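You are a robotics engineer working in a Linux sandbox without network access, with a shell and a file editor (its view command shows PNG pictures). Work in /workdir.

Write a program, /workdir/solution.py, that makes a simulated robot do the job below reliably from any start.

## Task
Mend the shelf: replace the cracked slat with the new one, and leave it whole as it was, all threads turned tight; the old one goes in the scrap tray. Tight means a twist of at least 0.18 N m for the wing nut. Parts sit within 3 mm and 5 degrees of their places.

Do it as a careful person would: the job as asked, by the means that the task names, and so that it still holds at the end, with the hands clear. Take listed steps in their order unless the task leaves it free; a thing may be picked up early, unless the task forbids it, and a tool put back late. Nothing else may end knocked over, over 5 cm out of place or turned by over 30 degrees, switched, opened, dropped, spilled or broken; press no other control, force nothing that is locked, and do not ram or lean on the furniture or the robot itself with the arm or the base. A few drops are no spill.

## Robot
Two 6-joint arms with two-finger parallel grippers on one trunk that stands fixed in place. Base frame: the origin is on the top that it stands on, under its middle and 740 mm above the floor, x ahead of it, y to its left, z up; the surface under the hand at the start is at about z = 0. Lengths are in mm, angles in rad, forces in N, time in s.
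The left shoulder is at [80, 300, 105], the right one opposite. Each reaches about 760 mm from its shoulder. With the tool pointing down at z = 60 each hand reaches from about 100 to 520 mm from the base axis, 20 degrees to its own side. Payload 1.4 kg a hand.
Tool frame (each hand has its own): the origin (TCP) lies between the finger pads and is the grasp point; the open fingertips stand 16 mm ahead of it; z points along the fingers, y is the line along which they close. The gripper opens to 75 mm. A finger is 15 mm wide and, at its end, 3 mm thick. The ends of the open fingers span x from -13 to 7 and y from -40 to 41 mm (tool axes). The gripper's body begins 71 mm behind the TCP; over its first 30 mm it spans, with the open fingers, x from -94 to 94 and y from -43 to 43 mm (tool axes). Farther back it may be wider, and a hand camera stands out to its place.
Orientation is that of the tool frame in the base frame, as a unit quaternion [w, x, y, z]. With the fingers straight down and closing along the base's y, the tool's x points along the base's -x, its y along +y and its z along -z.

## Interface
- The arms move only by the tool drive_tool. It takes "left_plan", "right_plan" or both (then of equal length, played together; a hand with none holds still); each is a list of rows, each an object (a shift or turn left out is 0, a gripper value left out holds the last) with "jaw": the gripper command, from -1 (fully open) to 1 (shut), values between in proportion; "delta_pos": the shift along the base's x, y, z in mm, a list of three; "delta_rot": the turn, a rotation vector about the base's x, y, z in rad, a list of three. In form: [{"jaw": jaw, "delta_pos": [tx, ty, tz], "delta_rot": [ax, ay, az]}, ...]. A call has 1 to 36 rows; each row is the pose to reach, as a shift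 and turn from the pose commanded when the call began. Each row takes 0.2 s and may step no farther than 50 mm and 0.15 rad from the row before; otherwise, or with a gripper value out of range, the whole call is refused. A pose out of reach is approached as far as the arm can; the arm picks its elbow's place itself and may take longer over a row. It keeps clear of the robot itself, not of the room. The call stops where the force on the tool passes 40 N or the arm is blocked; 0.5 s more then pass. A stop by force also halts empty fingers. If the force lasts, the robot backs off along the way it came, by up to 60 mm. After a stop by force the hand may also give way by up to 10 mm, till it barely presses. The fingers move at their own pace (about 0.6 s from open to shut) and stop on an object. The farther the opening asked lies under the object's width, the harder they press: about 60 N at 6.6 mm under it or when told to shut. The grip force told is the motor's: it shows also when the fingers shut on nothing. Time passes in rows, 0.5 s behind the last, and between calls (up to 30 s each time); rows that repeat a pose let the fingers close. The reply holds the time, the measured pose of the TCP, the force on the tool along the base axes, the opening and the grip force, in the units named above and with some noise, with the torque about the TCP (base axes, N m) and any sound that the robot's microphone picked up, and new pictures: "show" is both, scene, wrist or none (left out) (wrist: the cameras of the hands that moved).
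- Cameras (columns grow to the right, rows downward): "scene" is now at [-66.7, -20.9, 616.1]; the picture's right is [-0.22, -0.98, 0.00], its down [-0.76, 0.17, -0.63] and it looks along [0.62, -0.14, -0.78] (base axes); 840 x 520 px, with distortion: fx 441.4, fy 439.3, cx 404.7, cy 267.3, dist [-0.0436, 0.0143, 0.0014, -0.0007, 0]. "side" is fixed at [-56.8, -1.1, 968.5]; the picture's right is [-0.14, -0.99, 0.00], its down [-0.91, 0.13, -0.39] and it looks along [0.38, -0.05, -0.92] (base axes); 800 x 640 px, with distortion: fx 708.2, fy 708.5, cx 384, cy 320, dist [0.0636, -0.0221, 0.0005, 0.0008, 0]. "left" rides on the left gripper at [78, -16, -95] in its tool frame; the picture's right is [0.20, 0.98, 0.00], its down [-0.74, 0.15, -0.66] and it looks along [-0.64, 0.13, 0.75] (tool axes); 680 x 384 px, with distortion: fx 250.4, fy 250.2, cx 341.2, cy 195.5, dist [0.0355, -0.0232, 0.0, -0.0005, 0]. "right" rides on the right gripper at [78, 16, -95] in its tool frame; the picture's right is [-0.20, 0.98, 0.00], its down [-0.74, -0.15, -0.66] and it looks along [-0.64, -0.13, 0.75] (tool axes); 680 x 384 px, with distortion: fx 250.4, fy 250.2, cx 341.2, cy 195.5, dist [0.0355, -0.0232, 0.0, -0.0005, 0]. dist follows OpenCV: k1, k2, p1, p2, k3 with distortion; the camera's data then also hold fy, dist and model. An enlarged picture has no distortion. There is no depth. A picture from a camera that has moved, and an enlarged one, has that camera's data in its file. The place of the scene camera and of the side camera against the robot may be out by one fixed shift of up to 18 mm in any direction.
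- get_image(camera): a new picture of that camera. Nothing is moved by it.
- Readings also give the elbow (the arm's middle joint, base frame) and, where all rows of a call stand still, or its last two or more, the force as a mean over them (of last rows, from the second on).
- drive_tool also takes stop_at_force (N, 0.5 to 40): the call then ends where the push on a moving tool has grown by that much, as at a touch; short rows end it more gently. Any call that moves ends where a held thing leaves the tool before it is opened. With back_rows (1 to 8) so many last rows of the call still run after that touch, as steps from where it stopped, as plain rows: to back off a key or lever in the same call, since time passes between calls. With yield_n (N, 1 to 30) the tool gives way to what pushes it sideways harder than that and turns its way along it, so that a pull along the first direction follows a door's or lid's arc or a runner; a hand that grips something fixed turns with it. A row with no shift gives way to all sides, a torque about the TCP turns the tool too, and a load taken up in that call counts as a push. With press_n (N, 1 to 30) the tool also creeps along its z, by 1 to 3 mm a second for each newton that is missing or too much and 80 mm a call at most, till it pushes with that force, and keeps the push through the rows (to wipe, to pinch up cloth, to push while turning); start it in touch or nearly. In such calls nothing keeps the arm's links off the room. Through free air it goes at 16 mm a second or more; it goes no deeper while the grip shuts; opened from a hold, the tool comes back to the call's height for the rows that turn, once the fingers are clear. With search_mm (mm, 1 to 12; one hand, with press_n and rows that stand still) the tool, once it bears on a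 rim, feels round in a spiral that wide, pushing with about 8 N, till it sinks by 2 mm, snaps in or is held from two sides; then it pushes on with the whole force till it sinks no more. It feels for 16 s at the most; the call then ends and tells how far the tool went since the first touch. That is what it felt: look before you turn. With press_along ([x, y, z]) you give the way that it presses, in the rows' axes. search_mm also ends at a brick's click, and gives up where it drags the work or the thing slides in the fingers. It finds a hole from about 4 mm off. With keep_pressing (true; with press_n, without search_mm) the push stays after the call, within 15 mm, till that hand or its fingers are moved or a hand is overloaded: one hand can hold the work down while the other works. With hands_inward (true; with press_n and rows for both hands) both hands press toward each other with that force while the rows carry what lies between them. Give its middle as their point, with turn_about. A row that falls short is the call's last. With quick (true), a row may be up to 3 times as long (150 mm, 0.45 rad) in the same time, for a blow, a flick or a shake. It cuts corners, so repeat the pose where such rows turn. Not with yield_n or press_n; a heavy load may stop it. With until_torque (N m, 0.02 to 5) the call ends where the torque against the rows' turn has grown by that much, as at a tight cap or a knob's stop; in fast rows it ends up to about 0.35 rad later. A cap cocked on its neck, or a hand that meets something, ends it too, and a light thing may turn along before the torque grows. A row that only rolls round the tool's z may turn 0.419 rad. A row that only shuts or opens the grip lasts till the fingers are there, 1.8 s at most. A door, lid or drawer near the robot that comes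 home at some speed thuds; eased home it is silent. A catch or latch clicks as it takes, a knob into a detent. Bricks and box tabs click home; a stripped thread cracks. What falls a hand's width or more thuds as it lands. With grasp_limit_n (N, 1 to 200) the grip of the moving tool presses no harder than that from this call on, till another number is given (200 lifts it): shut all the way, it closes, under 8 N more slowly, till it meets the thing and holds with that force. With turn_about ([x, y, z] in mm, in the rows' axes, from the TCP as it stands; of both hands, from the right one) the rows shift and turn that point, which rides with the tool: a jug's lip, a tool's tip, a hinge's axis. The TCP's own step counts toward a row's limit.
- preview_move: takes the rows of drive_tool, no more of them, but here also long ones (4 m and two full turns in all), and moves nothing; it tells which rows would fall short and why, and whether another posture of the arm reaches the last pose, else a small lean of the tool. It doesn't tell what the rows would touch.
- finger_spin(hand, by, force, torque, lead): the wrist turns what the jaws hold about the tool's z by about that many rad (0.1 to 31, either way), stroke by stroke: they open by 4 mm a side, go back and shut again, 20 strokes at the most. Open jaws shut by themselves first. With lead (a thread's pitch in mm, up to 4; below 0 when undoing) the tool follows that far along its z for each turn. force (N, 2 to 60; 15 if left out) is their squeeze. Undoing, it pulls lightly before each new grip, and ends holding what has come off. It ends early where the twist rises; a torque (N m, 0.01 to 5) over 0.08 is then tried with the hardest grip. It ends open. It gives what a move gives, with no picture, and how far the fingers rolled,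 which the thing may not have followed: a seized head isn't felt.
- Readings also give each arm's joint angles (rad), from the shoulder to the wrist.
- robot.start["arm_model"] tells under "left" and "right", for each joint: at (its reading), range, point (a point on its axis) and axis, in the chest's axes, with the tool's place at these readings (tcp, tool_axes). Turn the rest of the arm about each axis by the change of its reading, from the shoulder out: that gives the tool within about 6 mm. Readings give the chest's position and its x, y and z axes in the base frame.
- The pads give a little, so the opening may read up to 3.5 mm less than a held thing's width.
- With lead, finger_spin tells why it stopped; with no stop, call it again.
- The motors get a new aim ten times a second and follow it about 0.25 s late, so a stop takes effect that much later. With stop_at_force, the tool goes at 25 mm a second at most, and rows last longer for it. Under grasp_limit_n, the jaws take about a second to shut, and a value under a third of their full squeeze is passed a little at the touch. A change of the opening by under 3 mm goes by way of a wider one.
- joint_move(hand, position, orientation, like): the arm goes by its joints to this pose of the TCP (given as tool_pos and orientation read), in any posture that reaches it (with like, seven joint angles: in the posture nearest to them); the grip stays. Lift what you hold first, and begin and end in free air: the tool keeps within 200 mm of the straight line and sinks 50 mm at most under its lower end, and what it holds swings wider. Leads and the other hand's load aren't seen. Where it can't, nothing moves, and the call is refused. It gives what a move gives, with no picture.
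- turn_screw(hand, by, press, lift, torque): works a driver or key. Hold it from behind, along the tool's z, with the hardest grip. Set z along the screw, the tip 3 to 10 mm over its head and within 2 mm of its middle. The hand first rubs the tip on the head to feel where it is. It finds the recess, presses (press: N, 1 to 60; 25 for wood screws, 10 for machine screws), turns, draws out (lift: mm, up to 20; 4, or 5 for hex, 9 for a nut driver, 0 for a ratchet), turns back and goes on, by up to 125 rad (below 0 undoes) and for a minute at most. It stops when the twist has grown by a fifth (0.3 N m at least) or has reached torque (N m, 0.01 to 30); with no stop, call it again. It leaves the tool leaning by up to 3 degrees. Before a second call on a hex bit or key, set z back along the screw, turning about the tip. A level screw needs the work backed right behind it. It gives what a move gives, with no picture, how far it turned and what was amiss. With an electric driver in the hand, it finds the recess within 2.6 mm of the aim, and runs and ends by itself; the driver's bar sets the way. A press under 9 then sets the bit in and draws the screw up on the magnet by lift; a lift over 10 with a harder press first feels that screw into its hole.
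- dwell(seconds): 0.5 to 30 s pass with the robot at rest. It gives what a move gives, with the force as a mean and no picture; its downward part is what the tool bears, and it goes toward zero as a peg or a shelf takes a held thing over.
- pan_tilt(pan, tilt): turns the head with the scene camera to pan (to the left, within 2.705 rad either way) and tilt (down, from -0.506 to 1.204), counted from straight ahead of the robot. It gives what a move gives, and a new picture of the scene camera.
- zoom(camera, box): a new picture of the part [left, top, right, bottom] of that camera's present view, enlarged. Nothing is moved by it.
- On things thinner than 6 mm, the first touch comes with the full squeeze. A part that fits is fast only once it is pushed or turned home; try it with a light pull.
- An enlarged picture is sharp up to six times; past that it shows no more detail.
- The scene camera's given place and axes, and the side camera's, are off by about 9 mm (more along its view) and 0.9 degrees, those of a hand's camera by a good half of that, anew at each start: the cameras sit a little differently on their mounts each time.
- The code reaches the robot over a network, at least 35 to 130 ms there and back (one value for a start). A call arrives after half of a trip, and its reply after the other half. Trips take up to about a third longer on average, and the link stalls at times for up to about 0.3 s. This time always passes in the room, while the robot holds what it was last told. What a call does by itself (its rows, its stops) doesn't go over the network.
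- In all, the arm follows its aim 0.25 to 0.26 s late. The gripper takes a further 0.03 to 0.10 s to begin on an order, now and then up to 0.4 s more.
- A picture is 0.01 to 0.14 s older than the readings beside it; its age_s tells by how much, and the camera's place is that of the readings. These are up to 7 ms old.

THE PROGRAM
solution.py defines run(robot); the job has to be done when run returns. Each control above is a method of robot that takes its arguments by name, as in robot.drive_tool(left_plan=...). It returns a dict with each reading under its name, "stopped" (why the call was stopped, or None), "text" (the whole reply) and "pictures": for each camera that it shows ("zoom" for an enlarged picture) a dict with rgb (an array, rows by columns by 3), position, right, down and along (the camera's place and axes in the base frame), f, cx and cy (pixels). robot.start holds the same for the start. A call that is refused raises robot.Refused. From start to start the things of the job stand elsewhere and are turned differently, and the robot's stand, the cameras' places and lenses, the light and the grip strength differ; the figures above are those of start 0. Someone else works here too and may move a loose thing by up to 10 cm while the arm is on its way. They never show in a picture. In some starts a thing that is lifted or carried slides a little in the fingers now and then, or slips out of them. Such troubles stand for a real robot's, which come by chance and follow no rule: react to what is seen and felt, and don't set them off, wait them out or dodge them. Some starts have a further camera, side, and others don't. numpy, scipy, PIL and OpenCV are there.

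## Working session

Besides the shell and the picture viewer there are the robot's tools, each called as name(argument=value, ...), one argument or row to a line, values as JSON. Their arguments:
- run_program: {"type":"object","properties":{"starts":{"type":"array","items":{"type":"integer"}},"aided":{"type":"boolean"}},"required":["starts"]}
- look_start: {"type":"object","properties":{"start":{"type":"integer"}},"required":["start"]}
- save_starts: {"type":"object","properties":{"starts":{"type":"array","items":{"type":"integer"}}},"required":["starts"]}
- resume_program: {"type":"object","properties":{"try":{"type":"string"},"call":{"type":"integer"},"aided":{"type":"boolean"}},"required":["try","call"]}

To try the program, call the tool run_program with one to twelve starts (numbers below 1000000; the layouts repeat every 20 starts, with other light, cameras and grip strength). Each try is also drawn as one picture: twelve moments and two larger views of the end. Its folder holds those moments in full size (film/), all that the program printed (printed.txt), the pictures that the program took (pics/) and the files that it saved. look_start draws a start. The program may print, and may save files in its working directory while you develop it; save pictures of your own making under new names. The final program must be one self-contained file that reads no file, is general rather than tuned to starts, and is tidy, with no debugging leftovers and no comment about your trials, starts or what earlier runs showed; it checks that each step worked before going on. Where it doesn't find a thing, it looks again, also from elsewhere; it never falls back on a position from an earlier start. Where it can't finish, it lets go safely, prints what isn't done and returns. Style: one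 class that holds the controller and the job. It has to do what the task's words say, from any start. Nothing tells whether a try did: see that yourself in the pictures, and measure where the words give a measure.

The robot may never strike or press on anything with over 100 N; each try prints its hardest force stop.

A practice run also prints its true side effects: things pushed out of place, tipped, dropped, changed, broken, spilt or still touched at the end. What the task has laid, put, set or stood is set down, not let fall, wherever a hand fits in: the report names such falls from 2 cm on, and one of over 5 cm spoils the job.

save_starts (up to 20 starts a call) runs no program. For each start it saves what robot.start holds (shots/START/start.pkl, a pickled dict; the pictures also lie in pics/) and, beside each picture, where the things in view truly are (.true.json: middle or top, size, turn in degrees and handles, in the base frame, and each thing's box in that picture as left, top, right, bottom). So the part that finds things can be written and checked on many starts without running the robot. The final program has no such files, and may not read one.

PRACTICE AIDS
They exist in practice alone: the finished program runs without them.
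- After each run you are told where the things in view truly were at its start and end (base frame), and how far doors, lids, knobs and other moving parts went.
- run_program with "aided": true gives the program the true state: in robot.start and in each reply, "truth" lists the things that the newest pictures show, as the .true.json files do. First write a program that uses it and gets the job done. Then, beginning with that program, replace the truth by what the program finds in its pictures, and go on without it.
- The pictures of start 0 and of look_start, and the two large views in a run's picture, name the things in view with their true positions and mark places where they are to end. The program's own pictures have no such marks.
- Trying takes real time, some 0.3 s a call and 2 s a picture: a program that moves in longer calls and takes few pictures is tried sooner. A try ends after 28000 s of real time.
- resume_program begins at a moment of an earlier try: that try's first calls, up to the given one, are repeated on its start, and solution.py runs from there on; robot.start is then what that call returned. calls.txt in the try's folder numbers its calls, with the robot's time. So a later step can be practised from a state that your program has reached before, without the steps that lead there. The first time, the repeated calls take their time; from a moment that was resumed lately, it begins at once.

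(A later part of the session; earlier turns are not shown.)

```bash
cd /workdir; cat src/a_geom.py src/b_ctrl.py
```

```text
"""Replaces the cracked slat of a slatted shelf.

Lengths are in mm.  Poses are 4 x 4 matrices in the shelf's own frame: the origin is on the table
under its middle, x runs along the slats away from the robot, y along the battens to the left.
"""
from itertools import chain, combinations, islice, product
from types import SimpleNamespace

import cv2
import numpy as np
from numpy.linalg import inv, norm
from scipy.optimize import linprog
from scipy.spatial import ConvexHull
from scipy.spatial.transform import Rotation


# ---------------------------------------------------------------- poses

def rot(vector):
    return Rotation.from_rotvec(vector).as_matrix()


def rotvec(matrix):
    return Rotation.from_matrix(matrix).as_rotvec()


def rot_z(angle):
    return rot([0, 0, angle])


def pose(position=(0, 0, 0), axes=np.eye(3)):
    matrix = np.eye(4)
    matrix[:3, :3], matrix[:3, 3] = axes, position
    return matrix


def apply(matrix, points):
    return np.asarray(points, float) @ matrix[:3, :3].T + matrix[:3, 3]


def nudged(matrix, step):
    """The pose shifted by step[:3] and turned about its own origin by step[3:]."""
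    return pose(matrix[:3, 3] + step[:3], rot(step[3:]) @ matrix[:3, :3])


def step_between(start, end):
    return np.r_[end[:3, 3] - start[:3, 3], rotvec(end[:3, :3] @ start[:3, :3].T)]


def raised(matrix, height):
    return pose((0, 0, height)) @ matrix


def yaw_of(matrix):
    return np.arctan2(matrix[1, 0] - matrix[0, 1], matrix[0, 0] + matrix[1, 1])


def tilt_of(matrix):
    return np.arccos(np.clip(matrix[2, 2], -1, 1))


def levelled(matrix, height=0.0):
    return pose((*matrix[:2, 3], height), rot_z(yaw_of(matrix)))


def pivoted(matrix, point, turn):
    """The pose turned about a point by a rotation vector."""
    return pose(point, rot(turn)) @ pose(-point) @ matrix


def wrap(angle, period=2 * np.pi):
    return (angle + period / 2) % period - period / 2


def unit(vectors):
    return vectors / (norm(vectors, axis=-1, keepdims=True) + 1e-12)


def spread(shift, degrees, axes=np.eye(3)):
    """Covariance of a pose from its standard deviations along and about the given axes."""
    sigma = np.r_[np.broadcast_to(shift, 3), np.radians(np.broadcast_to(degrees, 3))]
    turn = np.kron(np.eye(2), axes)
    return turn @ np.diag(sigma ** 2) @ turn.T


# ---------------------------------------------------------------- shapes

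def solid(corners, colour):
    """A convex solid: its face planes, and a point on every millimetre of its edges."""
    corners = np.array(corners, float)
    hull = ConvexHull(corners)
    planes = []
    for plane in hull.equations:
        if all(plane[:3] @ known[:3] < 1 - 1e-9 for known in planes):
            planes.append(plane)
    planes = np.array(planes)
    on_face = np.abs(corners @ planes[:, :3].T + planes[:, 3]) < 1e-4
    points, tangents, faces, numbers = [], [], [], []
    for a, b in combinations(hull.vertices, 2):
        shared = np.flatnonzero(on_face[a] & on_face[b])
        if len(shared) >= 2:
            edge = corners[b] - corners[a]
            count = max(1, int(norm(edge)))
            points.append(corners[a] + np.outer((np.arange(count) + 0.5) / count, edge))
            tangents.append(np.tile(unit(edge), (count, 1)))
            faces.append(np.tile(shared[:2], (count, 1)))
            numbers.append(np.arange(count) - count // 2)
    faces = np.vstack(faces)
    return SimpleNamespace(
        planes=planes, points=np.vstack(points), tangents=np.vstack(tangents), faces=faces,
        numbers=np.concatenate(numbers), colour=np.array(colour, float), shiny=colour is STEEL,
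        sharp=(planes[faces[:, 0], :3] * planes[faces[:, 1], :3]).sum(1) < 0.6,
        low=corners.min(0), high=corners.max(0))


def block(xs, ys, zs, colour):
    return solid(list(product(xs, ys, zs)), colour)


def drum(x, y, radius, zs, colour, sides=24):
    angles = np.arange(sides) * 2 * np.pi / sides
    return solid([(x + radius * np.cos(a), y + radius * np.sin(a), z) for a in angles for z in zs], colour)


def body(shape, where, **facts):
    return SimpleNamespace(shape=shape, pose=where, **facts)


def sized_body(shape, where, **facts):
    """A body with points on its edges, and its size: half its length, half its width and its height."""
    return body(shape, where, size=np.max([piece.high for piece in shape], axis=0),
                points=np.vstack([piece.points[::3] for piece in shape]), **facts)


def underside(thing, where):
    return apply(where, thing.points)[:, 2].min()


def distance_to(things, points):
    """The least level distance from the points to the ground that the things cover."""
    beyond = [np.abs(apply(inv(levelled(thing.pose)), points)[:, :2]) - thing.size[:2] for thing in things]
    return norm(np.maximum(beyond, 0), axis=2).min()


GREY, BLACK, STEEL, RED = (135, 138, 133), (42, 42, 42), (150, 148, 142), (175, 50, 42)
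PINE, OLD_PINE, BEECH, WALNUT, OAK = (200, 155, 88), (128, 115, 90), (180, 120, 70), (112, 62, 44), (160, 118, 64)
SIDES = (-1, 1)

STUD_X, DOWEL_Y, SLAT_YS = 94.0, 138.0, (-99.0, -33.0, 33.0, 99.0)
TRAY_Z, POCKET_Z, RAIL_Z, DOWEL_Z, BATTEN_Z, COLLAR_Z, STUD_Z = 4.0, 20.0, 32.0, 42.0, 46.0, 54.0, 63.0
THREAD_Z, PITCH = 61.4, 1.25
BACK_X, RIGHT_Y, ZENITH = 140.0, -530.0, np.array([0, 0, 1e5])


def frame_shape():
    shape = []
    walls = np.r_[-160, np.add.outer(SLAT_YS, (-22.6, 22.6)).ravel(), 160].reshape(-1, 2)
    for s in SIDES:
        shape += [block((s * 80, s * 110), (-160, 160), (0, POCKET_Z), WALNUT),
                  block((s * 104, s * 110), (-160, 160), (POCKET_Z, RAIL_Z), WALNUT),
                  block((-80, 80), (s * 140, s * 160), (0, RAIL_Z), WALNUT),
                  block((s * 111, s * 129), (-70, 70), (0, 12), OAK),
                  block((-50, 50), (s * 161, s * 179), (0, 12), OAK),
                  drum(s * STUD_X, 0, 4, (RAIL_Z, STUD_Z), STEEL, 16)]
        shape += [block((s * 80, s * 104), ys, (POCKET_Z, RAIL_Z), WALNUT) for ys in walls]
        shape += [drum(s * STUD_X, t * DOWEL_Y, 3, (RAIL_Z, DOWEL_Z), PINE, 12) for t in SIDES]
    return shape


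def nut_shape():
    outline = [(7.2, 1.5), (13, 3.2), (20.5, 12.3), (20.5, 18.2), (17, 21.2), (12.3, 20.3), (7.2, 11.3)]
    wings = [solid([(x, s * y, z) for x in (-1.6, 1.6) for y, z in outline], STEEL) for s in SIDES]
    return [drum(0, 0, 8.4, (0, 11.2), STEEL), drum(0, 0, 4.35, (11, 11.25), STEEL, 16)] + wings


def finger_shape(side):
    """A finger of the shut gripper; each section gives z, then the span in x and the span in y."""
    sections = [(16, (-5.5, 4.2), (0.8, 2.4)), (13.2, (-6.5, 7), (0, 2.85)), (-12.5, (-26, 6.9), (0.45, 7.4)),
                (-48, (-58.8, 7.6), (3, 21.8)), (-60, (-67, 6.5), (3.2, 24))]
    rings = [[(x, side * y, z) for x in xs for y in ys] for z, xs, ys in sections]
    return [solid(a + b, BLACK) for a, b in zip(rings, rings[1:])]


TABLE = [block((-900, 900), (-900, 900), (-10, 0), GREY)]
FRAME = frame_shape()
SLAT = [block((-103.5, 103.5), (-22, 22), (0, 12), PINE)]
OLD_SLAT = [block((-103.5, 103.5), (-22, 22), (0, 12), OLD_PINE)]
BATTEN = [block((-14, 14), (-152, 152), (0, 14), BEECH)] + [
    drum(0, y, radius, (13, 14.05), np.multiply(BEECH, 0.35), 16) for y, radius in ((-DOWEL_Y, 3.8), (0, 4.8), (DOWEL_Y, 3.8))]
COLLAR = [drum(0, 0, 12, (0, 8), BLACK, 32)]
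NUT = nut_shape()
TRAY = [block((-132, 132), (-57, 57), (0, TRAY_Z), RED)] + [wall for s in SIDES for wall in (
    block((-125, 125), (s * 57, s * 60), (0, 35), RED), block((s * 132, s * 135), (-50, 50), (0, 35), RED))]
FINGERS = {side: finger_shape(side) for side in SIDES}
PALM = [block((-90, 4), (-45, 45), (-90, -60), BLACK)]
HOUSING = [block((-94, 94), (-45, 45), (-110, -71), BLACK)]
LEAFLET = [solid([(x, s * 230, z) for x, z in ((-105, 0), (105, 0), (105, 280)) for s in SIDES], GREY)]
POST = [drum(0, 0, 56, (0, 600), BLACK, 8)]
MOUNT = [block((-38, 38), (-103, 103), (0, 4), BLACK), drum(0, 0, 42, (0, 150), BLACK, 8)]
LINK = [drum(0, 0, 36, (-30, 30), BLACK, 8)]


def cast(eye, rays, bodies):
    """What each ray meets first: its distance, its shaded colour and the body's number."""
    depth, owner = np.full(len(rays), np.inf), np.full(len(rays), -1)
    colour = np.tile(np.array(GREY, float), (len(rays), 1))
    for number, thing in enumerate(bodies):
        origin, local = apply(inv(thing.pose), eye), rays @ thing.pose[:3, :3] + 1e-12
        for part in thing.shape:
            low, high = (part.low - origin) / local, (part.high - origin) / local
            enter = np.minimum(low, high).max(1)
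            near = np.flatnonzero((enter <= np.maximum(low, high).min(1)) & (enter < depth))
            slope = local[near] @ part.planes[:, :3].T + 1e-15
            reach = -(part.planes[:, :3] @ origin + part.planes[:, 3]) / slope
            entries = np.where(slope < 0, reach, -np.inf)
            enter, face = entries.max(1), entries.argmax(1)
            met = (enter > 0) & (enter < np.where(slope > 0, reach, np.inf).min(1)) & (enter < depth[near])
            upward = part.planes[face[met], :3] @ thing.pose[2, :3]
            depth[near[met]], owner[near[met]] = enter[met], number
            colour[near[met]] = np.outer(0.58 + 0.42 * np.maximum(upward, 0), part.colour)
    return depth, colour, owner


# ---------------------------------------------------------------- pictures

def view_of(picture):
    """A picture with its lens, and the camera's pose as the robot tells it."""
    left, _, right = np.linalg.svd(np.column_stack([picture[axis] for axis in ("right", "down", "along")]))
    rgb = np.asarray(picture["rgb"], np.float32)
    return SimpleNamespace(
        rgb=cv2.GaussianBlur(rgb, (0, 0), 0.8), pose=pose(picture["position"], left @ right),
        focal=np.array([picture["f"], picture.get("fy", picture["f"])]), dist=picture.get("dist"),
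        centre=np.array([picture["cx"], picture["cy"]]), size=np.array(rgb.shape[1::-1]))


def project(view, points):
    local = (np.asarray(points, float) - view.pose[:3, 3]) @ view.pose[:3, :3]
    depth = np.maximum(local[..., 2], 1.0)
    x, y = local[..., 0] / depth, local[..., 1] / depth
    if view.dist is not None:
        k1, k2, p1, p2, k3 = view.dist
        r2 = np.minimum(x * x + y * y, 3.0)
        gain = 1 + r2 * (k1 + r2 * (k2 + r2 * k3)) + np.clip(2 * p1 * y + 2 * p2 * x, -0.1, 0.1)
        x, y = x * gain + p2 * r2, y * gain + p1 * r2
    return np.stack([x, y], -1) * view.focal + view.centre


def rays_through(view, pixels):
    flat = (np.asarray(pixels, float).reshape(-1, 2) - view.centre) / view.focal
    if view.dist is not None and len(flat):
        flat = cv2.undistortPoints(flat[:, None], np.eye(3), np.asarray(view.dist, float))[:, 0]
    return unit(np.c_[flat, np.ones(len(flat))]) @ view.pose[:3, :3].T


def in_picture(view, pixels, margin=3):
    return ((pixels > margin) & (pixels < view.size - 1 - margin)).all(-1)


def sample(image, pixels):
    pixels = np.clip(pixels, -1e4, 1e4).astype(np.float32)
    return cv2.remap(image, pixels[..., 0], pixels[..., 1], cv2.INTER_LINEAR, borderMode=cv2.BORDER_REPLICATE)


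def tint(rgb):
    """Warmth, redness and (weighted less) brightness, on a log scale so that the light cancels out."""
    r, g, b = np.moveaxis(np.log(np.asarray(rgb, np.float32) + 8), -1, 0)
    return np.stack([r - b, 1.5 * (r - g) - 0.5 * (r - b), 0.15 * (r + g + b)], -1)


def hue(rgb):
    return tint(rgb)[..., :2] * (1, 1.7)


def visible_edges(view, subjects, others, spacing=6.0):
    """Points on the subjects' edges that show in the view, with their tangents and expected contrast.

    Steel mirrors what is round it, so its contrast is not known: it is given as zero.
    """
    eye, rows = view.pose[:3, 3], []
    for thing in subjects:
        origin = apply(inv(thing.pose), eye)
        for part in thing.shape:
            facing = (part.planes[:, :3] @ origin + part.planes[:, 3] > 0)[part.faces].sum(1)
            shown = (facing == 1) | ((facing == 2) & part.sharp)
            rows.append((apply(thing.pose, part.points[shown]), part.tangents[shown] @ thing.pose[:3, :3].T,
                         part.numbers[shown], np.full(shown.sum(), part.shiny)))
    points, tangents, numbers, shiny = (np.concatenate(column) for column in zip(*rows))
    pixels = project(view, points)
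    along = project(view, points + tangents) - pixels
    stride = 2 ** np.clip(np.round(np.log2(spacing / (norm(along, axis=1) + 1e-6))), 0, 6).astype(int)
    keep = in_picture(view, pixels) & (numbers % stride == 0) & ((points - eye) @ view.pose[:3, 2] > 20)
    points, tangents, pixels, shiny = points[keep], tangents[keep], pixels[keep], shiny[keep]
    across = unit(along[keep])[:, ::-1] * (-1, 1)
    rays = np.vstack([unit(points - eye), rays_through(view, pixels + 1.5 * across), rays_through(view, pixels - 1.5 * across)])
    depth, colour, _ = cast(eye, rays, subjects + others)
    _, ahead, behind = np.split(tint(colour), 3)
    contrast = (ahead - behind) * ~shiny[:, None]
    keep = (depth[:len(points)] > norm(points - eye, axis=1) - np.where(shiny, 0.03, 0.7)) & (shiny | (norm(contrast, axis=1) > 0.12))
    return points[keep], tangents[keep], contrast[keep]


def clearness(contrast):
    """How surely edges of that contrast show in a picture."""
    return np.where(contrast.any(1), np.minimum(norm(contrast, axis=1), 0.7), 0.4)


def change_along(change, contrast):
    """The part of each change of tint that goes the expected way."""
    return np.where(contrast.any(-1), (change * unit(contrast)).sum(-1), norm(change, axis=-1))


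def match_edges(view, pixels, across, contrast, reach):
    """How far across each expected edge the picture has one of that kind, and whether it has any."""
    offsets = np.arange(-2 * reach - 6, 2 * reach + 7) / 2
    strip = sample(view.rgb, pixels[:, None] + offsets[:, None] * across[:, None])
    tints = tint(strip)
    change, offsets = tints[:, 2:] - tints[:, :-2], offsets[1:-1]
    likeness = np.maximum(change_along(unit(change), contrast[:, None]), 0)
    strength = norm(change, axis=2) * likeness ** 2
    slope = norm(strip[:, 2:] - strip[:, :-2], axis=2)
    peak = (slope >= np.roll(slope, 1, 1)) & (slope > np.roll(slope, -1, 1)) & (np.abs(offsets) <= reach)
    score = peak * np.sqrt(strength) * np.exp(-0.7 * (offsets / reach) ** 2)
    row, best = np.arange(len(pixels)), np.clip(score.argmax(1), 1, len(offsets) - 2)
    before, at, after = slope[row, best - 1], slope[row, best], slope[row, best + 1]
    fraction = np.clip(0.5 * (before - after) / (before - 2 * at + after - 1e-6), -0.5, 0.5)
    return offsets[best] + 0.5 * fraction, peak[row, best] & (strength[row, best] > 0.025) & (at > 3)


def fit_edges(view, subjects, others, pivot, prior, start=np.zeros(6), reaches=(8, 5, 3, 2), spacing=6.0):
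    """The rigid step about the pivot that lays the subjects' edges on those of the picture.

    With it come the share of all edges that agree, and the share of those that run across the length.
< truncated lines 333-506 >
...eturn [SimpleNamespace(width=width, yaw=np.radians(yaw), point=np.array(point, float)) for point in points for yaw in yaws]


def hand_at(point, yaw, lean):
    return pose(point, hand_axes(yaw, lean)) @ pose((0, 0, -PAD))


HUB_HOLDS, WING_HOLDS = holds(16, (67.5, -67.5, 112.5, -112.5), [(0, 0, 7)]), holds(41, (0, 180), [(0, 0, 14)])
HALF_TURNS, ANY_TURNS = np.radians([0, 180]), np.radians(np.arange(0, 360, 45))
ON_SIDE = rot([0, np.pi / 2, 0])

# A part counts as seen when a share of its edges shows: "likely" where it is expected, "sure" elsewhere.
# A small part may have tumbled: then it lies in one of its "tumbles", and its "side_holds" serve to grip it.
KINDS = {
    "slat": dict(shape=SLAT, small=False, likely=0.38, sure=0.56, turns=HALF_TURNS,
                 holds=holds(44, (0, 180), [(x, 0, 7) for x in (0, -35, 35, -70, 70)])),
    "batten": dict(shape=BATTEN, small=False, likely=0.38, sure=0.58, turns=HALF_TURNS,
                   holds=holds(28, (90, -90), [(0, y, 8) for y in (0, -35, 35, -80, 80)])),
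    "collar": dict(shape=COLLAR, small=True, likely=0.45, sure=0.72, turns=ANY_TURNS,
                   holds=holds(23.5, range(0, 360, 45), [(0, 0, 5.3)]), tumbles=[ON_SIDE],
                   side_holds=holds(23.5, (0, 180), [(0, 0, 4)]) + holds(8, (90, -90), [(0, 0, 4)])),
    "wing nut": dict(shape=NUT, small=True, likely=0.62, sure=0.72, turns=ANY_TURNS, holds=HUB_HOLDS,
                     tumbles=[ON_SIDE @ rot_z(roll) for roll in (-0.33, 0, 0.33)] + [rot([0, 2.165, 0])],
                     side_holds=holds(40, (0, 180), [(0, 0, 15)]) + holds(13, (90, -90), [(0, 0, 6)])),
    "scrap tray": dict(shape=TRAY, small=False, sure=0.33)}


def new_part(name, home):
    return sized_body(where=pose(home), name=name, home=pose(home), seated=False, trapped=False, trail=[], **KINDS[name])


def tumbled(part):
    return part.small and tilt_of(part.pose) > 0.6


def berth(on, offset, rim=0.0, slack=15.0, snug=False):
    """Where a part is to lie: its pose on another thing, the height of what it must clear, and how exactly."""
    return SimpleNamespace(on=on, offset=offset, rim=rim, slack=slack, snug=snug)


class ShelfMender:
    def __init__(self, robot):
        self.robot, self.readings = robot, dict(robot.start)
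        self.base, self.head = pose(), pose()
        self.frame, self.table = sized_body(FRAME, pose()), body(TABLE, pose())
        self.slats = [new_part("slat", (0, y, POCKET_Z)) for y in SLAT_YS]
        self.battens = [new_part("batten", (s * STUD_X, 0, RAIL_Z)) for s in SIDES]
        self.collars = [new_part("collar", (s * STUD_X, 0, BATTEN_Z)) for s in SIDES]
        self.nuts = [new_part("wing nut", (s * STUD_X, 0, COLLAR_Z)) for s in SIDES]
        self.parts = self.slats + self.battens + self.collars + self.nuts
        for part in self.slats + self.battens + self.collars:
            part.seated = True
        self.arms = [self.make_arm(name) for name in ("right", "left")]
        self.working = self.arms[0]
        self.old_slat = self.new_slat = self.tray = self.scrap = None
        self.fixtures, self.bookings = [], []

    # ------------------------------------------------------------ kinematics

    def make_arm(self, name):
        model = self.readings["arm_model"][name]
        chest = np.array(self.readings["chest position"])
        points, axes = np.array(model["point"])[JOINTS] + chest, np.array(model["axis"])[JOINTS]
        tool = pose(model["tcp"] + chest, np.transpose(model["tool_axes"]))
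        wrist = points[5] + axes[5] * ((points[4] - points[5]) @ axes[5])
        arm = SimpleNamespace(
            name=name, foot=np.r_[points[0, :2], points[1, 2]], wrist=apply(inv(tool), wrist),
            links=[norm((points[1] - points[0])[:2]), *norm(np.diff([*points[1:4], wrist], axis=0), axis=1)],
            signs=np.sign(axes[range(6), [2, 1, 1, 1, 0, 2]]), errors=np.zeros(len(ERROR_SIGMA) + 6),
            doubt=np.diag(np.r_[ERROR_SIGMA, PLAY_SIGMA] ** 2), held=None, grip=None, first_grip=None, gap=OPEN, ready=False)
        ends = arm.signs[:, None] * (np.array(model["range"])[JOINTS] - np.array(model["at"])[JOINTS, None])
        arm.limits = np.sort(self.posture(arm, tool).angles[:, None] + ends, axis=1)
        arm.aim = arm.last_look = arm.rest = self.reading(arm)
        arm.lens = view_of(self.readings["pictures"][name])
        arm.mount = inv(arm.aim) @ arm.lens.pose
        return arm

    def posture(self, arm, reading):
        """The joint angles, joint places and Jacobian that go with a tool pose as the motors read it."""
        tool = inv(self.base) @ reading
        offset, upper, fore, drop = arm.links
        wrist = apply(tool, arm.wrist) - arm.foot
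        swing = np.arctan2(wrist[1], wrist[0])
        pitch, sway, roll = Rotation.from_matrix(rot_z(-swing) @ tool[:3, :3] @ DOWN).as_euler("YXZ")
        wrist = np.array([norm(wrist[:2]), 0, wrist[2]])
        knuckle = wrist + drop * np.array([np.sin(pitch), 0, np.cos(pitch)])
        span = np.hypot(knuckle[0] - offset, knuckle[2])
        bend = np.arccos(np.clip((span ** 2 - upper ** 2 - fore ** 2) / (2 * upper * fore), -1, 1))
        raising = np.arctan2(knuckle[0] - offset, knuckle[2]) - np.arctan2(fore * np.sin(bend), upper + fore * np.cos(bend))
        elbow = (offset + upper * np.sin(raising), 0, upper * np.cos(raising))
        plane = self.base @ pose(arm.foot, rot_z(swing))
        places = apply(plane, [(0, 0, 0), (offset, 0, 0), elbow, knuckle, wrist, wrist])
        axes = np.array([(0, 0, 1), *[(0, 1, 0)] * 3, (np.cos(pitch), 0, -np.sin(pitch))]) @ plane[:3, :3].T
        axes = np.vstack([axes, -reading[:3, 2]])
        return SimpleNamespace(angles=np.array([swing, raising, bend, pitch - raising - bend, sway, roll]), places=places,
                               axes=axes, jacobian=np.c_[np.cross(axes, reading[:3, 3] - places), axes].T)

    def room(self, arm, target):
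        """The least margin (rad) of the joints to their ends, the elbow to straight or the wall, and the hand to the robot."""
        reading = self.reading_for(arm, target, 1)
        posture, hand = self.posture(arm, reading), apply(inv(self.base) @ reading, [(0, 0, PAD), arm.mount[:3, 3], (-44, 0, -90)])
        to_foot = norm(hand - np.clip(hand, arm.foot * (1, 1, 0), arm.foot), axis=1) - (90, 97, 143)
        to_post = norm(hand[:, :2], axis=1) - (98, 48, 0)
        return min(*(posture.angles - arm.limits[:, 0]), *(arm.limits[:, 1] - posture.angles), 0.5 * (posture.angles[2] - 0.25),
                   (posture.places[2, 1] - RIGHT_Y) / arm.links[1], *to_foot / 100, *to_post / 100)

    def error_terms(self, arm, reading):
        """How joint offsets, the stand's place, sag, the tool's seat and play each move the tool."""
        posture, tool = self.posture(arm, reading), reading[:3, 3]
        stand = np.r_[np.cross(np.eye(3), tool - posture.places[0]).T, np.eye(3)]
        moments = np.cross(apply(reading, (-40, 0, -110)) - posture.places, (0, 0, -1))
        sag = posture.jacobian * (moments * posture.axes).sum(1) / 250
        return np.c_[posture.jacobian, np.eye(6)[:, :3], stand, sag[:, [1, 2, 4]], np.kron(np.eye(2), reading[:3, :3]), np.eye(6)]

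    def reading(self, arm):
        w, x, y, z = self.readings[arm.name + "_orientation"]
        return self.base @ pose(self.readings[arm.name + "_tool_pos"], Rotation.from_quat([x, y, z, w]).as_matrix())

    def corrected(self, arm, reading):
        return nudged(reading, self.error_terms(arm, reading) @ arm.errors)

    def tool(self, arm):
        """Where the tool truly is, as far as is known."""
        return self.corrected(arm, self.reading(arm))

    def aimed(self, arm):
        """Where the tool would truly come to rest if nothing held it."""
        return self.corrected(arm, arm.aim)

    def reading_for(self, arm, target, rounds=3):
        reading = target
        for _ in range(rounds):
            reading = nudged(target, -self.error_terms(arm, reading) @ arm.errors)
        return reading

    def opening(self, arm):
        return self.readings[arm.name + "_finger_gap"]

    def torque(self, arm):
        """The torque against a clockwise turn about the vertical."""
        return self.readings[arm.name + "_wrist_torque"][2]

    # ------------------------------------------------------------ moving

    def send(self, arm, aims, gap=None, **options):
        """Plays poses, given as the motors should read them, as rows.  Returns why the robot stopped, if it did."""
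        arm.gap = arm.gap if gap is None else gap
        jaw = float(np.clip(1 - 2 * arm.gap / OPEN, -1, 1))
        for first in range(0, len(aims), 36):
            batch = aims[first:first + 36]
            steps = [step_between(arm.aim, aim).reshape(2, 3) @ self.base[:3, :3] for aim in batch]
            plan = [{"jaw": jaw, "delta_pos": shift.tolist(), "delta_rot": turn.tolist()} for shift, turn in steps]
            self.readings.update(self.robot.drive_tool(**{arm.name + "_plan": plan}, **options))
            short = "short" in self.readings["text"] or norm(step_between(batch[-1], self.reading(arm)) * LEVERS) > 35
            stopped = self.readings["stopped"] or (SHORT if short else None)
            arm.aim = self.reading(arm) if stopped else batch[-1]
            if arm.held is not None:
                self.follow_held(arm, stopped or "")
            if stopped:
                return stopped
        return None

    def follow_held(self, arm, stopped):
        """Keeps the held part's pose up with the hand, and checks that it is still there."""
        part = arm.held
        part.trail, part.pose = [part.pose], self.tool(arm) @ arm.grip
        if "left the tool" in stopped or self.opening(arm) < arm.width - 3:
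            arm.held = None
            raise Setback(f"the {part.name} slipped out of the fingers")

    def path(self, arm, targets, pace=30.0, turning=0.14):
        """Rows that lead through true tool poses in straight lines."""
        aims = [arm.aim]
        for target in targets:
            start = aims[-1]
            step = step_between(start, self.reading_for(arm, target))
            count = int(max(norm(step[:3]) / pace, norm(step[3:]) / turning)) + 1
            aims += [nudged(start, step * (k + 1) / count) for k in range(count)]
        return aims[1:]

    def shiver(self, arm, aim):
        """Rows that rock every joint less and less, so that friction leaves it where it is aimed."""
        swing = self.posture(arm, aim).jacobian @ ROCKING
        return [nudged(aim, swing * share) for share in (1, -1, 0.85, -0.8, 0.7, -0.6, 0.5, -0.4, 0.2, 0)]

    def settle(self, arm, targets=(), pace=30.0, **options):
        """Moves through the targets and lets the joints come to rest free of friction."""
        aims = self.path(arm, targets, pace) or [arm.aim]
        return self.send(arm, aims + self.shiver(arm, aims[-1]), **options)

    def reach(self, arm, target, tolerance=1.6, pace=30.0, **options):
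        """Brings the tool to a pose in free air."""
        for _ in range(3):
            stopped = self.settle(arm, self.swing(arm, self.aimed(arm), target), pace, **options)
            arm.aim = nudged(arm.aim, 0.7 * step_between(arm.aim, self.reading(arm)))
            miss = step_between(self.tool(arm), target)
            if stopped or max(norm(miss[:3]), 100 * norm(miss[3:])) < tolerance:
                break
        return stopped

    def eased(self, arm, target, least=0.04):
        """The pose with the tool leaning and turning towards the arm's foot as little as the joints allow."""
        bearing = self.bearing(arm, target[:3, 3])
        way = np.sign(wrap(bearing - yaw_of(target[:3, :3] @ DOWN)))
        turns = sorted(product([0], np.arange(-14, 7) * 0.05, way * np.arange(7) * 0.1), key=norm)
        options = (nudged(target, np.r_[0, 0, 0, rot_z(bearing) @ turn]) for turn in turns)
        return next((option for option in options if self.room(arm, option) > least), target)

    def outside(self, arm, target):
        """The pose moved out from the arm's foot and from the head's post, if it is too near to pass them."""
        for centre, radius in ((arm.foot, 195), ((0, 0, 0), 135)):
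            offset = (target[:3, 3] - apply(self.base, centre)) * (1, 1, 0)
            target = pose(unit(offset) * max(0, radius - norm(offset))) @ target
        return target

    def bearing(self, arm, point):
        x, y, _ = point - apply(self.base, arm.foot)
        return np.arctan2(y, x)

    def turn_between(self, arm, start, end):
        """The change of yaw from one tool pose to another, the way round that the wrist allows."""
        bearings = [self.bearing(arm, tool[:3, 3]) for tool in (start, end)]
        first, last = (bearing + wrap(yaw_of(tool[:3, :3] @ DOWN) - bearing) for bearing, tool in zip(bearings, (start, end)))
        return last - first

    def swing(self, arm, start, end):
        """Poses on the way from one tool pose to another."""
        spin = np.r_[0, 0, 0, 0, 0, self.turn_between(arm, start, end)]
        rest = step_between(start, nudged(end, -spin))
        count = int(max(norm(rest[:3]) / 56, (abs(spin[5]) + norm(rest[3:])) / 0.26)) + 1
        return [nudged(nudged(start, rest * share), spin * share) for share in np.arange(1, count + 1) / count]

    def route(self, arm, target, height):
        """Poses that lead up, across and down.  On a long way the hand keeps clear of what stands behind the shelf."""
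        stops = start, end = [raised(tool, max(0, height - tool[2, 3])) for tool in (self.aimed(arm), target)]
        if norm(step_between(start, end) * (1, 1, 0, 50, 50, 50)) > 80:
            stops[1:1] = [pose((min(0, -15 - tool[0, 3]), np.clip(other[1, 3] - tool[1, 3], -40, 40), 0)) @ tool
                          for tool, other in ((start, end), (end, start))]
        between = [self.outside(arm, tool) for a, b in zip(stops, stops[1:]) for tool in self.swing(arm, a, b)]
        return [self.eased(arm, start), *(self.eased(arm, tool, 0.1) for tool in between[:-1]), self.eased(arm, end), self.eased(arm, target)]

    def travel(self, arm, target, height=112.0, **options):
        """Goes over everything on the table to a pose; if something stops the arm, it tries again, higher."""
        for _ in range(3):
            stopped = self.settle(arm, self.route(arm, target, height), **options)
            arm.aim = self.reading(arm)
            if not stopped or norm(step_between(self.tool(arm), target) * LEVERS) < 20:
                return
            height += 30 * (stopped != SHORT)
        raise Setback(f"the {arm.name} arm is blocked")

    def ease(self, arm, targets):
        """Moves slowly, the joints rocking so that friction does not pull the tool off its line."""
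        aims = self.path(arm, targets, 2.0, 0.1)
        rocked = [self.shiver(arm, aim)[4 + k % 2] for k, aim in enumerate(aims[::-1])][::-1]
        return self.send(arm, rocked + self.shiver(arm, aims[-1])[5:])
```

```bash
cd /workdir; sed -n 328,480p src/a_geom.py; sed -n 1,28p src/b_ctrl.py
```

```text
def fit_edges(view, subjects, others, pivot, prior, start=np.zeros(6), reaches=(8, 5, 3, 2), spacing=6.0):
    """The rigid step about the pivot that lays the subjects' edges on those of the picture.

    With it come the share of all edges that agree, and the share of those that run across the length.
    """
    move = nudged(pose(pivot), start) @ pose(-pivot)
    points, tangents, contrast = visible_edges(view, [body(s.shape, move @ s.pose) for s in subjects], others, spacing)
    if len(points) < 8:
        return SimpleNamespace(step=np.zeros(6), information=np.zeros((6, 6)), share=0.0, ends=0.0, count=0)
    arms, tangents = apply(inv(move), points) - pivot, tangents @ move[:3, :3]
    step, stiffness = start.copy(), inv(prior)
    for reach in reaches:
        points = pivot + step[:3] + arms @ rot(step[3:]).T
        pixels = project(view, points)
        across = unit(project(view, points + 0.1 * tangents @ rot(step[3:]).T) - pixels)[:, ::-1] * (-1, 1)
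        offset, found = match_edges(view, pixels, across, contrast, reach)
        targets = pixels + offset[:, None] * across
        by_shift = np.stack([((project(view, points + 0.01 * e) - pixels) * across).sum(1) / 0.01 for e in np.eye(3)], 1)
        slopes = np.c_[by_shift, np.cross(points - pivot - step[:3], by_shift)]
        for scale in reach * np.array([0.6, 0.4, 0.3, 0.25, 0.25]):
            miss = ((targets - project(view, pivot + step[:3] + arms @ rot(step[3:]).T)) * across).sum(1)
            weight = found / (1 + (miss / scale) ** 2) ** 1.5 / (2 * scale) ** 2
            information = (slopes * weight[:, None]).T @ slopes
            step = step + np.linalg.solve(information + stiffness, slopes.T @ (weight * miss) - stiffness @ step)
    agree = found & (np.abs(miss) < 0.5 * reaches[-1])
    weight, lengthwise = clearness(contrast) ** 2, np.linalg.svd(tangents, full_matrices=False)[2][0]
    crosswise = weight * (np.abs(tangents @ lengthwise) < 0.6)
    return SimpleNamespace(step=step, information=information, count=int(agree.sum()),
                           share=agree @ weight / weight.sum(), ends=agree @ crosswise / (crosswise.sum() + 0.5))


def search_edges(view, subjects, others, pivot, prior, tries=900):
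    """Likely steps of the subjects within a wide prior, best first, found by an annealed random search."""
    points, tangents, contrast = visible_edges(view, subjects, others)
    if len(points) < 8:
        return [np.zeros(6)]
    chance, root = np.random.default_rng(0), np.linalg.cholesky(prior)
    chosen = np.argsort(-clearness(contrast) * chance.uniform(0.2, 1, len(points)))[:350]
    arms, tangents, contrast = points[chosen] - pivot, tangents[chosen], contrast[chosen]
    tints, best = tint(view.rgb), np.zeros((1, 6))
    for width, span in ((1.1, 9), (0.45, 7), (0.25, 5), (0.14, 3.5), (0.08, 2.5), (0.04, 2)):
        count = tries * (3 if len(best) == 1 else 1)
        draws = best[chance.integers(len(best), size=count)] + width * chance.normal(size=(count, 6))
        draws[:len(best)] = best
        steps = draws @ root.T
        turns = rot(steps[:, 3:]).transpose(0, 2, 1)
        moved = pivot + steps[:, None, :3] + arms @ turns
        pixels = project(view, moved)
        across = span * unit(project(view, moved + 0.1 * tangents @ turns) - pixels)[..., ::-1] * (-1, 1)
        blurred = cv2.GaussianBlur(tints, (0, 0), span / 2)
        change = change_along(sample(blurred, pixels + across) - sample(blurred, pixels - across), contrast)
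        match = np.where(in_picture(view, pixels), np.tanh(change / 0.25), 0.3).mean(1)
        ranked = draws[np.argsort(0.002 * (draws ** 2).sum(1) - match)[:150]]
        crowded = np.tril(norm(ranked[:, None] - ranked, axis=2) < 3 * width, -1).sum(1)
        best = ranked[crowded < 3][:24]
    return list(best[:12:4] @ root.T)


def best_fit(view, subjects, others, pivot, prior, wide):
    """Fits the subjects' edges, after a search of the whole prior if it is wide."""
    starts = search_edges(view, subjects, others, pivot, prior) if wide else [np.zeros(6)]
    scale = max(1.0, round(0.8 * view.focal[0] / norm(pivot - view.pose[:3, 3])) / 2)
    fits = [fit_edges(view, subjects, others, pivot, prior, start, scale * np.array([10, 6, 4, 3])) for start in starts]
    rough = max(fits, key=lambda fit: fit.count * fit.share)
    return fit_edges(view, subjects, others, pivot, prior, rough.step, scale * np.array([4, 3, 2.5]))


def fit_shape(view, shape, guess, others, prior, wide=False):
    """Fits one shape near a guessed pose."""
    fit = best_fit(view, [body(shape, guess)], others, guess[:3, 3], prior, wide)
    fit.pose = nudged(guess, fit.step)
    return fit


def fit_ends(view, part, fit, others, prior):
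    """Slides the fit of a long part far along its length, if its ends and holes then show much better."""
    axis = np.r_[fit.pose[:3, part.size.argmax()], 0, 0, 0]
    slid = [fit_shape(view, part.shape, nudged(fit.pose, axis * shift), others, prior + 16 * np.outer(axis, axis))
            for shift in (range(-104, 105, 8) if fit.ends < 0.7 else ())]
    slid = [option for option in slid if norm(option.pose[:3, 3] - fit.pose[:3, 3]) > 9]
    return max([fit] + slid, key=lambda option: option.ends + option.share + 0.3 * (option is fit))


def grid(centre, half, cell, height):
    axes = [np.arange(c - h, c + h + cell / 2, cell) for c, h in zip(centre, half)]
    return np.stack(np.meshgrid(*axes, [height], indexing="ij"), -1)[:, :, 0]


def top_view(view, points, surface, others):
    """The picture's colours at a grid of points, and whether each is seen with nothing but the surface behind it."""
    pixels, eye = project(view, points), view.pose[:3, 3]
    owner = cast(eye, unit(points.reshape(-1, 3) - eye), [surface] + others)[2].reshape(points.shape[:2])
    return sample(view.rgb, pixels), in_picture(view, pixels) & (owner == 0) & ((points - eye) @ view.pose[:3, 2] > 20)


def find_flat(view, bodies, size, region, yaws, others, cell=4.0):
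    """Where in a region (centre, half size) of the table a flat thing's colours match best: a score and a pose."""
    points = grid(*region, cell, size[2])
    rgb, seen = top_view(view, points, body(TABLE, pose()), others)
    best = 0.0, pose()
    if not seen.any():
        return best
    hues = hue(rgb)
    hues = (hues - np.percentile(hues[seen], 30, axis=0)) * seen[..., None]
    radius = cell * np.ceil(norm(size[:2]) / cell)
    offsets = grid((0, 0), (radius, radius), cell, size[2])

    def summed(image, weights):
        return cv2.filter2D(np.float32(image), -1, np.float32(weights), borderType=cv2.BORDER_CONSTANT)

    for yaw in yaws:
        local = offsets @ rot_z(yaw)
        inside = (np.abs(local[..., :2]) <= size[:2]).all(-1)
        colours = cast(ZENITH, unit(local.reshape(-1, 3) - ZENITH), bodies)[1].reshape(local.shape)
        pattern = hue(colours) * inside[..., None]
        power = (pattern ** 2).sum(-1)
        match = summed(hues[..., 0], pattern[..., 0]) + summed(hues[..., 1], pattern[..., 1])
        score = 2 * match / (summed((hues ** 2).sum(-1), inside) + 0.7 * summed(seen, power) + 0.3 * power.sum())
        score += 0.015 * (norm(points[..., :2] - region[0], axis=2) < 12)
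        if score.max() > best[0]:
            best = score.max(), pose(points.reshape(-1, 3)[score.argmax()] * (1, 1, 0), rot_z(yaw))
    return best


def strange_spots(view, bodies, height):
    """Points at a height over the bodies round which the picture has the most edges that they do not explain."""
    tints = tint(view.rgb)
    edges = np.clip(norm(np.concatenate(np.gradient(tints, axis=(0, 1)), axis=2), axis=2) / 0.05 - 0.6, 0, 1)
    for pixel in project(view, visible_edges(view, bodies, [], 3)[0]):
        cv2.circle(edges, tuple(pixel.round().astype(int).tolist()), 4, 0, -1)
    energy = cv2.GaussianBlur(edges, (0, 0), 9)
    rows, columns = np.nonzero((energy == cv2.dilate(energy, np.ones((31, 31)))) & (energy > 0.02))
    rays = rays_through(view, np.c_[columns, rows])
    points = view.pose[:3, 3] + rays * np.minimum(cast(view.pose[:3, 3], rays, bodies)[0], 1e4)[:, None]
    near = (points[:, 2] < STUD_Z + 1) & (norm(points - view.pose[:3, 3], axis=1) < 380)
    best = np.flatnonzero(near)[np.argsort(-energy[rows, columns][near])]
    return points[best] + rays[best] * height / rays[best, 2:]


def novelty(view, thing, others):
    """The share of a thing's edges in the view that would not be there without it."""
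    own, known = (project(view, visible_edges(view, *bodies, 2)[0]) for bodies in (([thing], others), (others, [])))
    return np.mean(norm(own[:, None] - known, axis=2).min(1, initial=np.inf) > 2.5)


def crack_share(view, slat, others):
    """The share of a slat's top that thin dark lines cover."""
    rgb, seen = top_view(view, apply(slat.pose, grid((0, 0), (74, 19), 0.5, 12)), slat, others)
    light, seen = np.log(rgb.sum(-1) + 24), cv2.erode(np.uint8(seen), np.ones((21, 21))) > 0
    dark = cv2.morphologyEx(light, cv2.MORPH_BLACKHAT, np.ones((1, 11)), borderType=cv2.BORDER_REPLICATE) > 0.15
    return (dark & seen)[:, 6:-6].sum() / seen.size


# ---------------------------------------------------------------- the controller and the job

DOWN = np.diag([-1.0, 1.0, -1.0])
OPEN, WING_GAP, SLACK, PAD = 75.0, 58.0, 15.0, 12.0
TIGHT, ATTEMPTS, LEAST_ROOM, SNAGS, SHORT = 0.18, 8, 0.07, 10, "fell short"
STATIONS = [(-60, 60, 135, -30), (0, 40, 115, -95), (-60, 0, 105, 10), (-40, 130, 135, -60), (-100, 30, 125, -10), (0, -30, 115, -70)]
LEANS, TIPPING_LEANS = np.radians([10, 15, 20, 25, 30]), np.radians([-27, -18, -9, 0, 12, 24, 35])
JOINTS, LEVERS = [0, 1, 3, 4, 5, 6], np.array([1, 1, 1, 100, 100, 100])
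ROCKING = np.array([0.012, 0.009, -0.009, -0.012, -0.012, 0.012])
ERROR_SIGMA = np.r_[[0.03] * 6, 15, 15, 4, 0.01, 0.015, 0.02, 0.015, 0.01, 0.02, [1.0] * 3, [0.006] * 3]
PLAY_SIGMA = np.r_[0.7, 0.7, 0.5, [0.0025] * 3]


class Setback(Exception):
    """A step did not work."""


def hand_axes(yaw, lean):
    """The tool pointing down, leaning towards its camera about the line of closing, then turned by yaw."""
    return rot_z(yaw) @ rot([0, -lean, 0]) @ DOWN


def holds(width, yaws, points):
    """Ways to grip a part across a width: the hand's yaw (degrees) and the place of its pads, on the part."""
    return [SimpleNamespace(width=width, yaw=np.radians(yaw), point=np.array(point, float)) for point in points for yaw in yaws]
```

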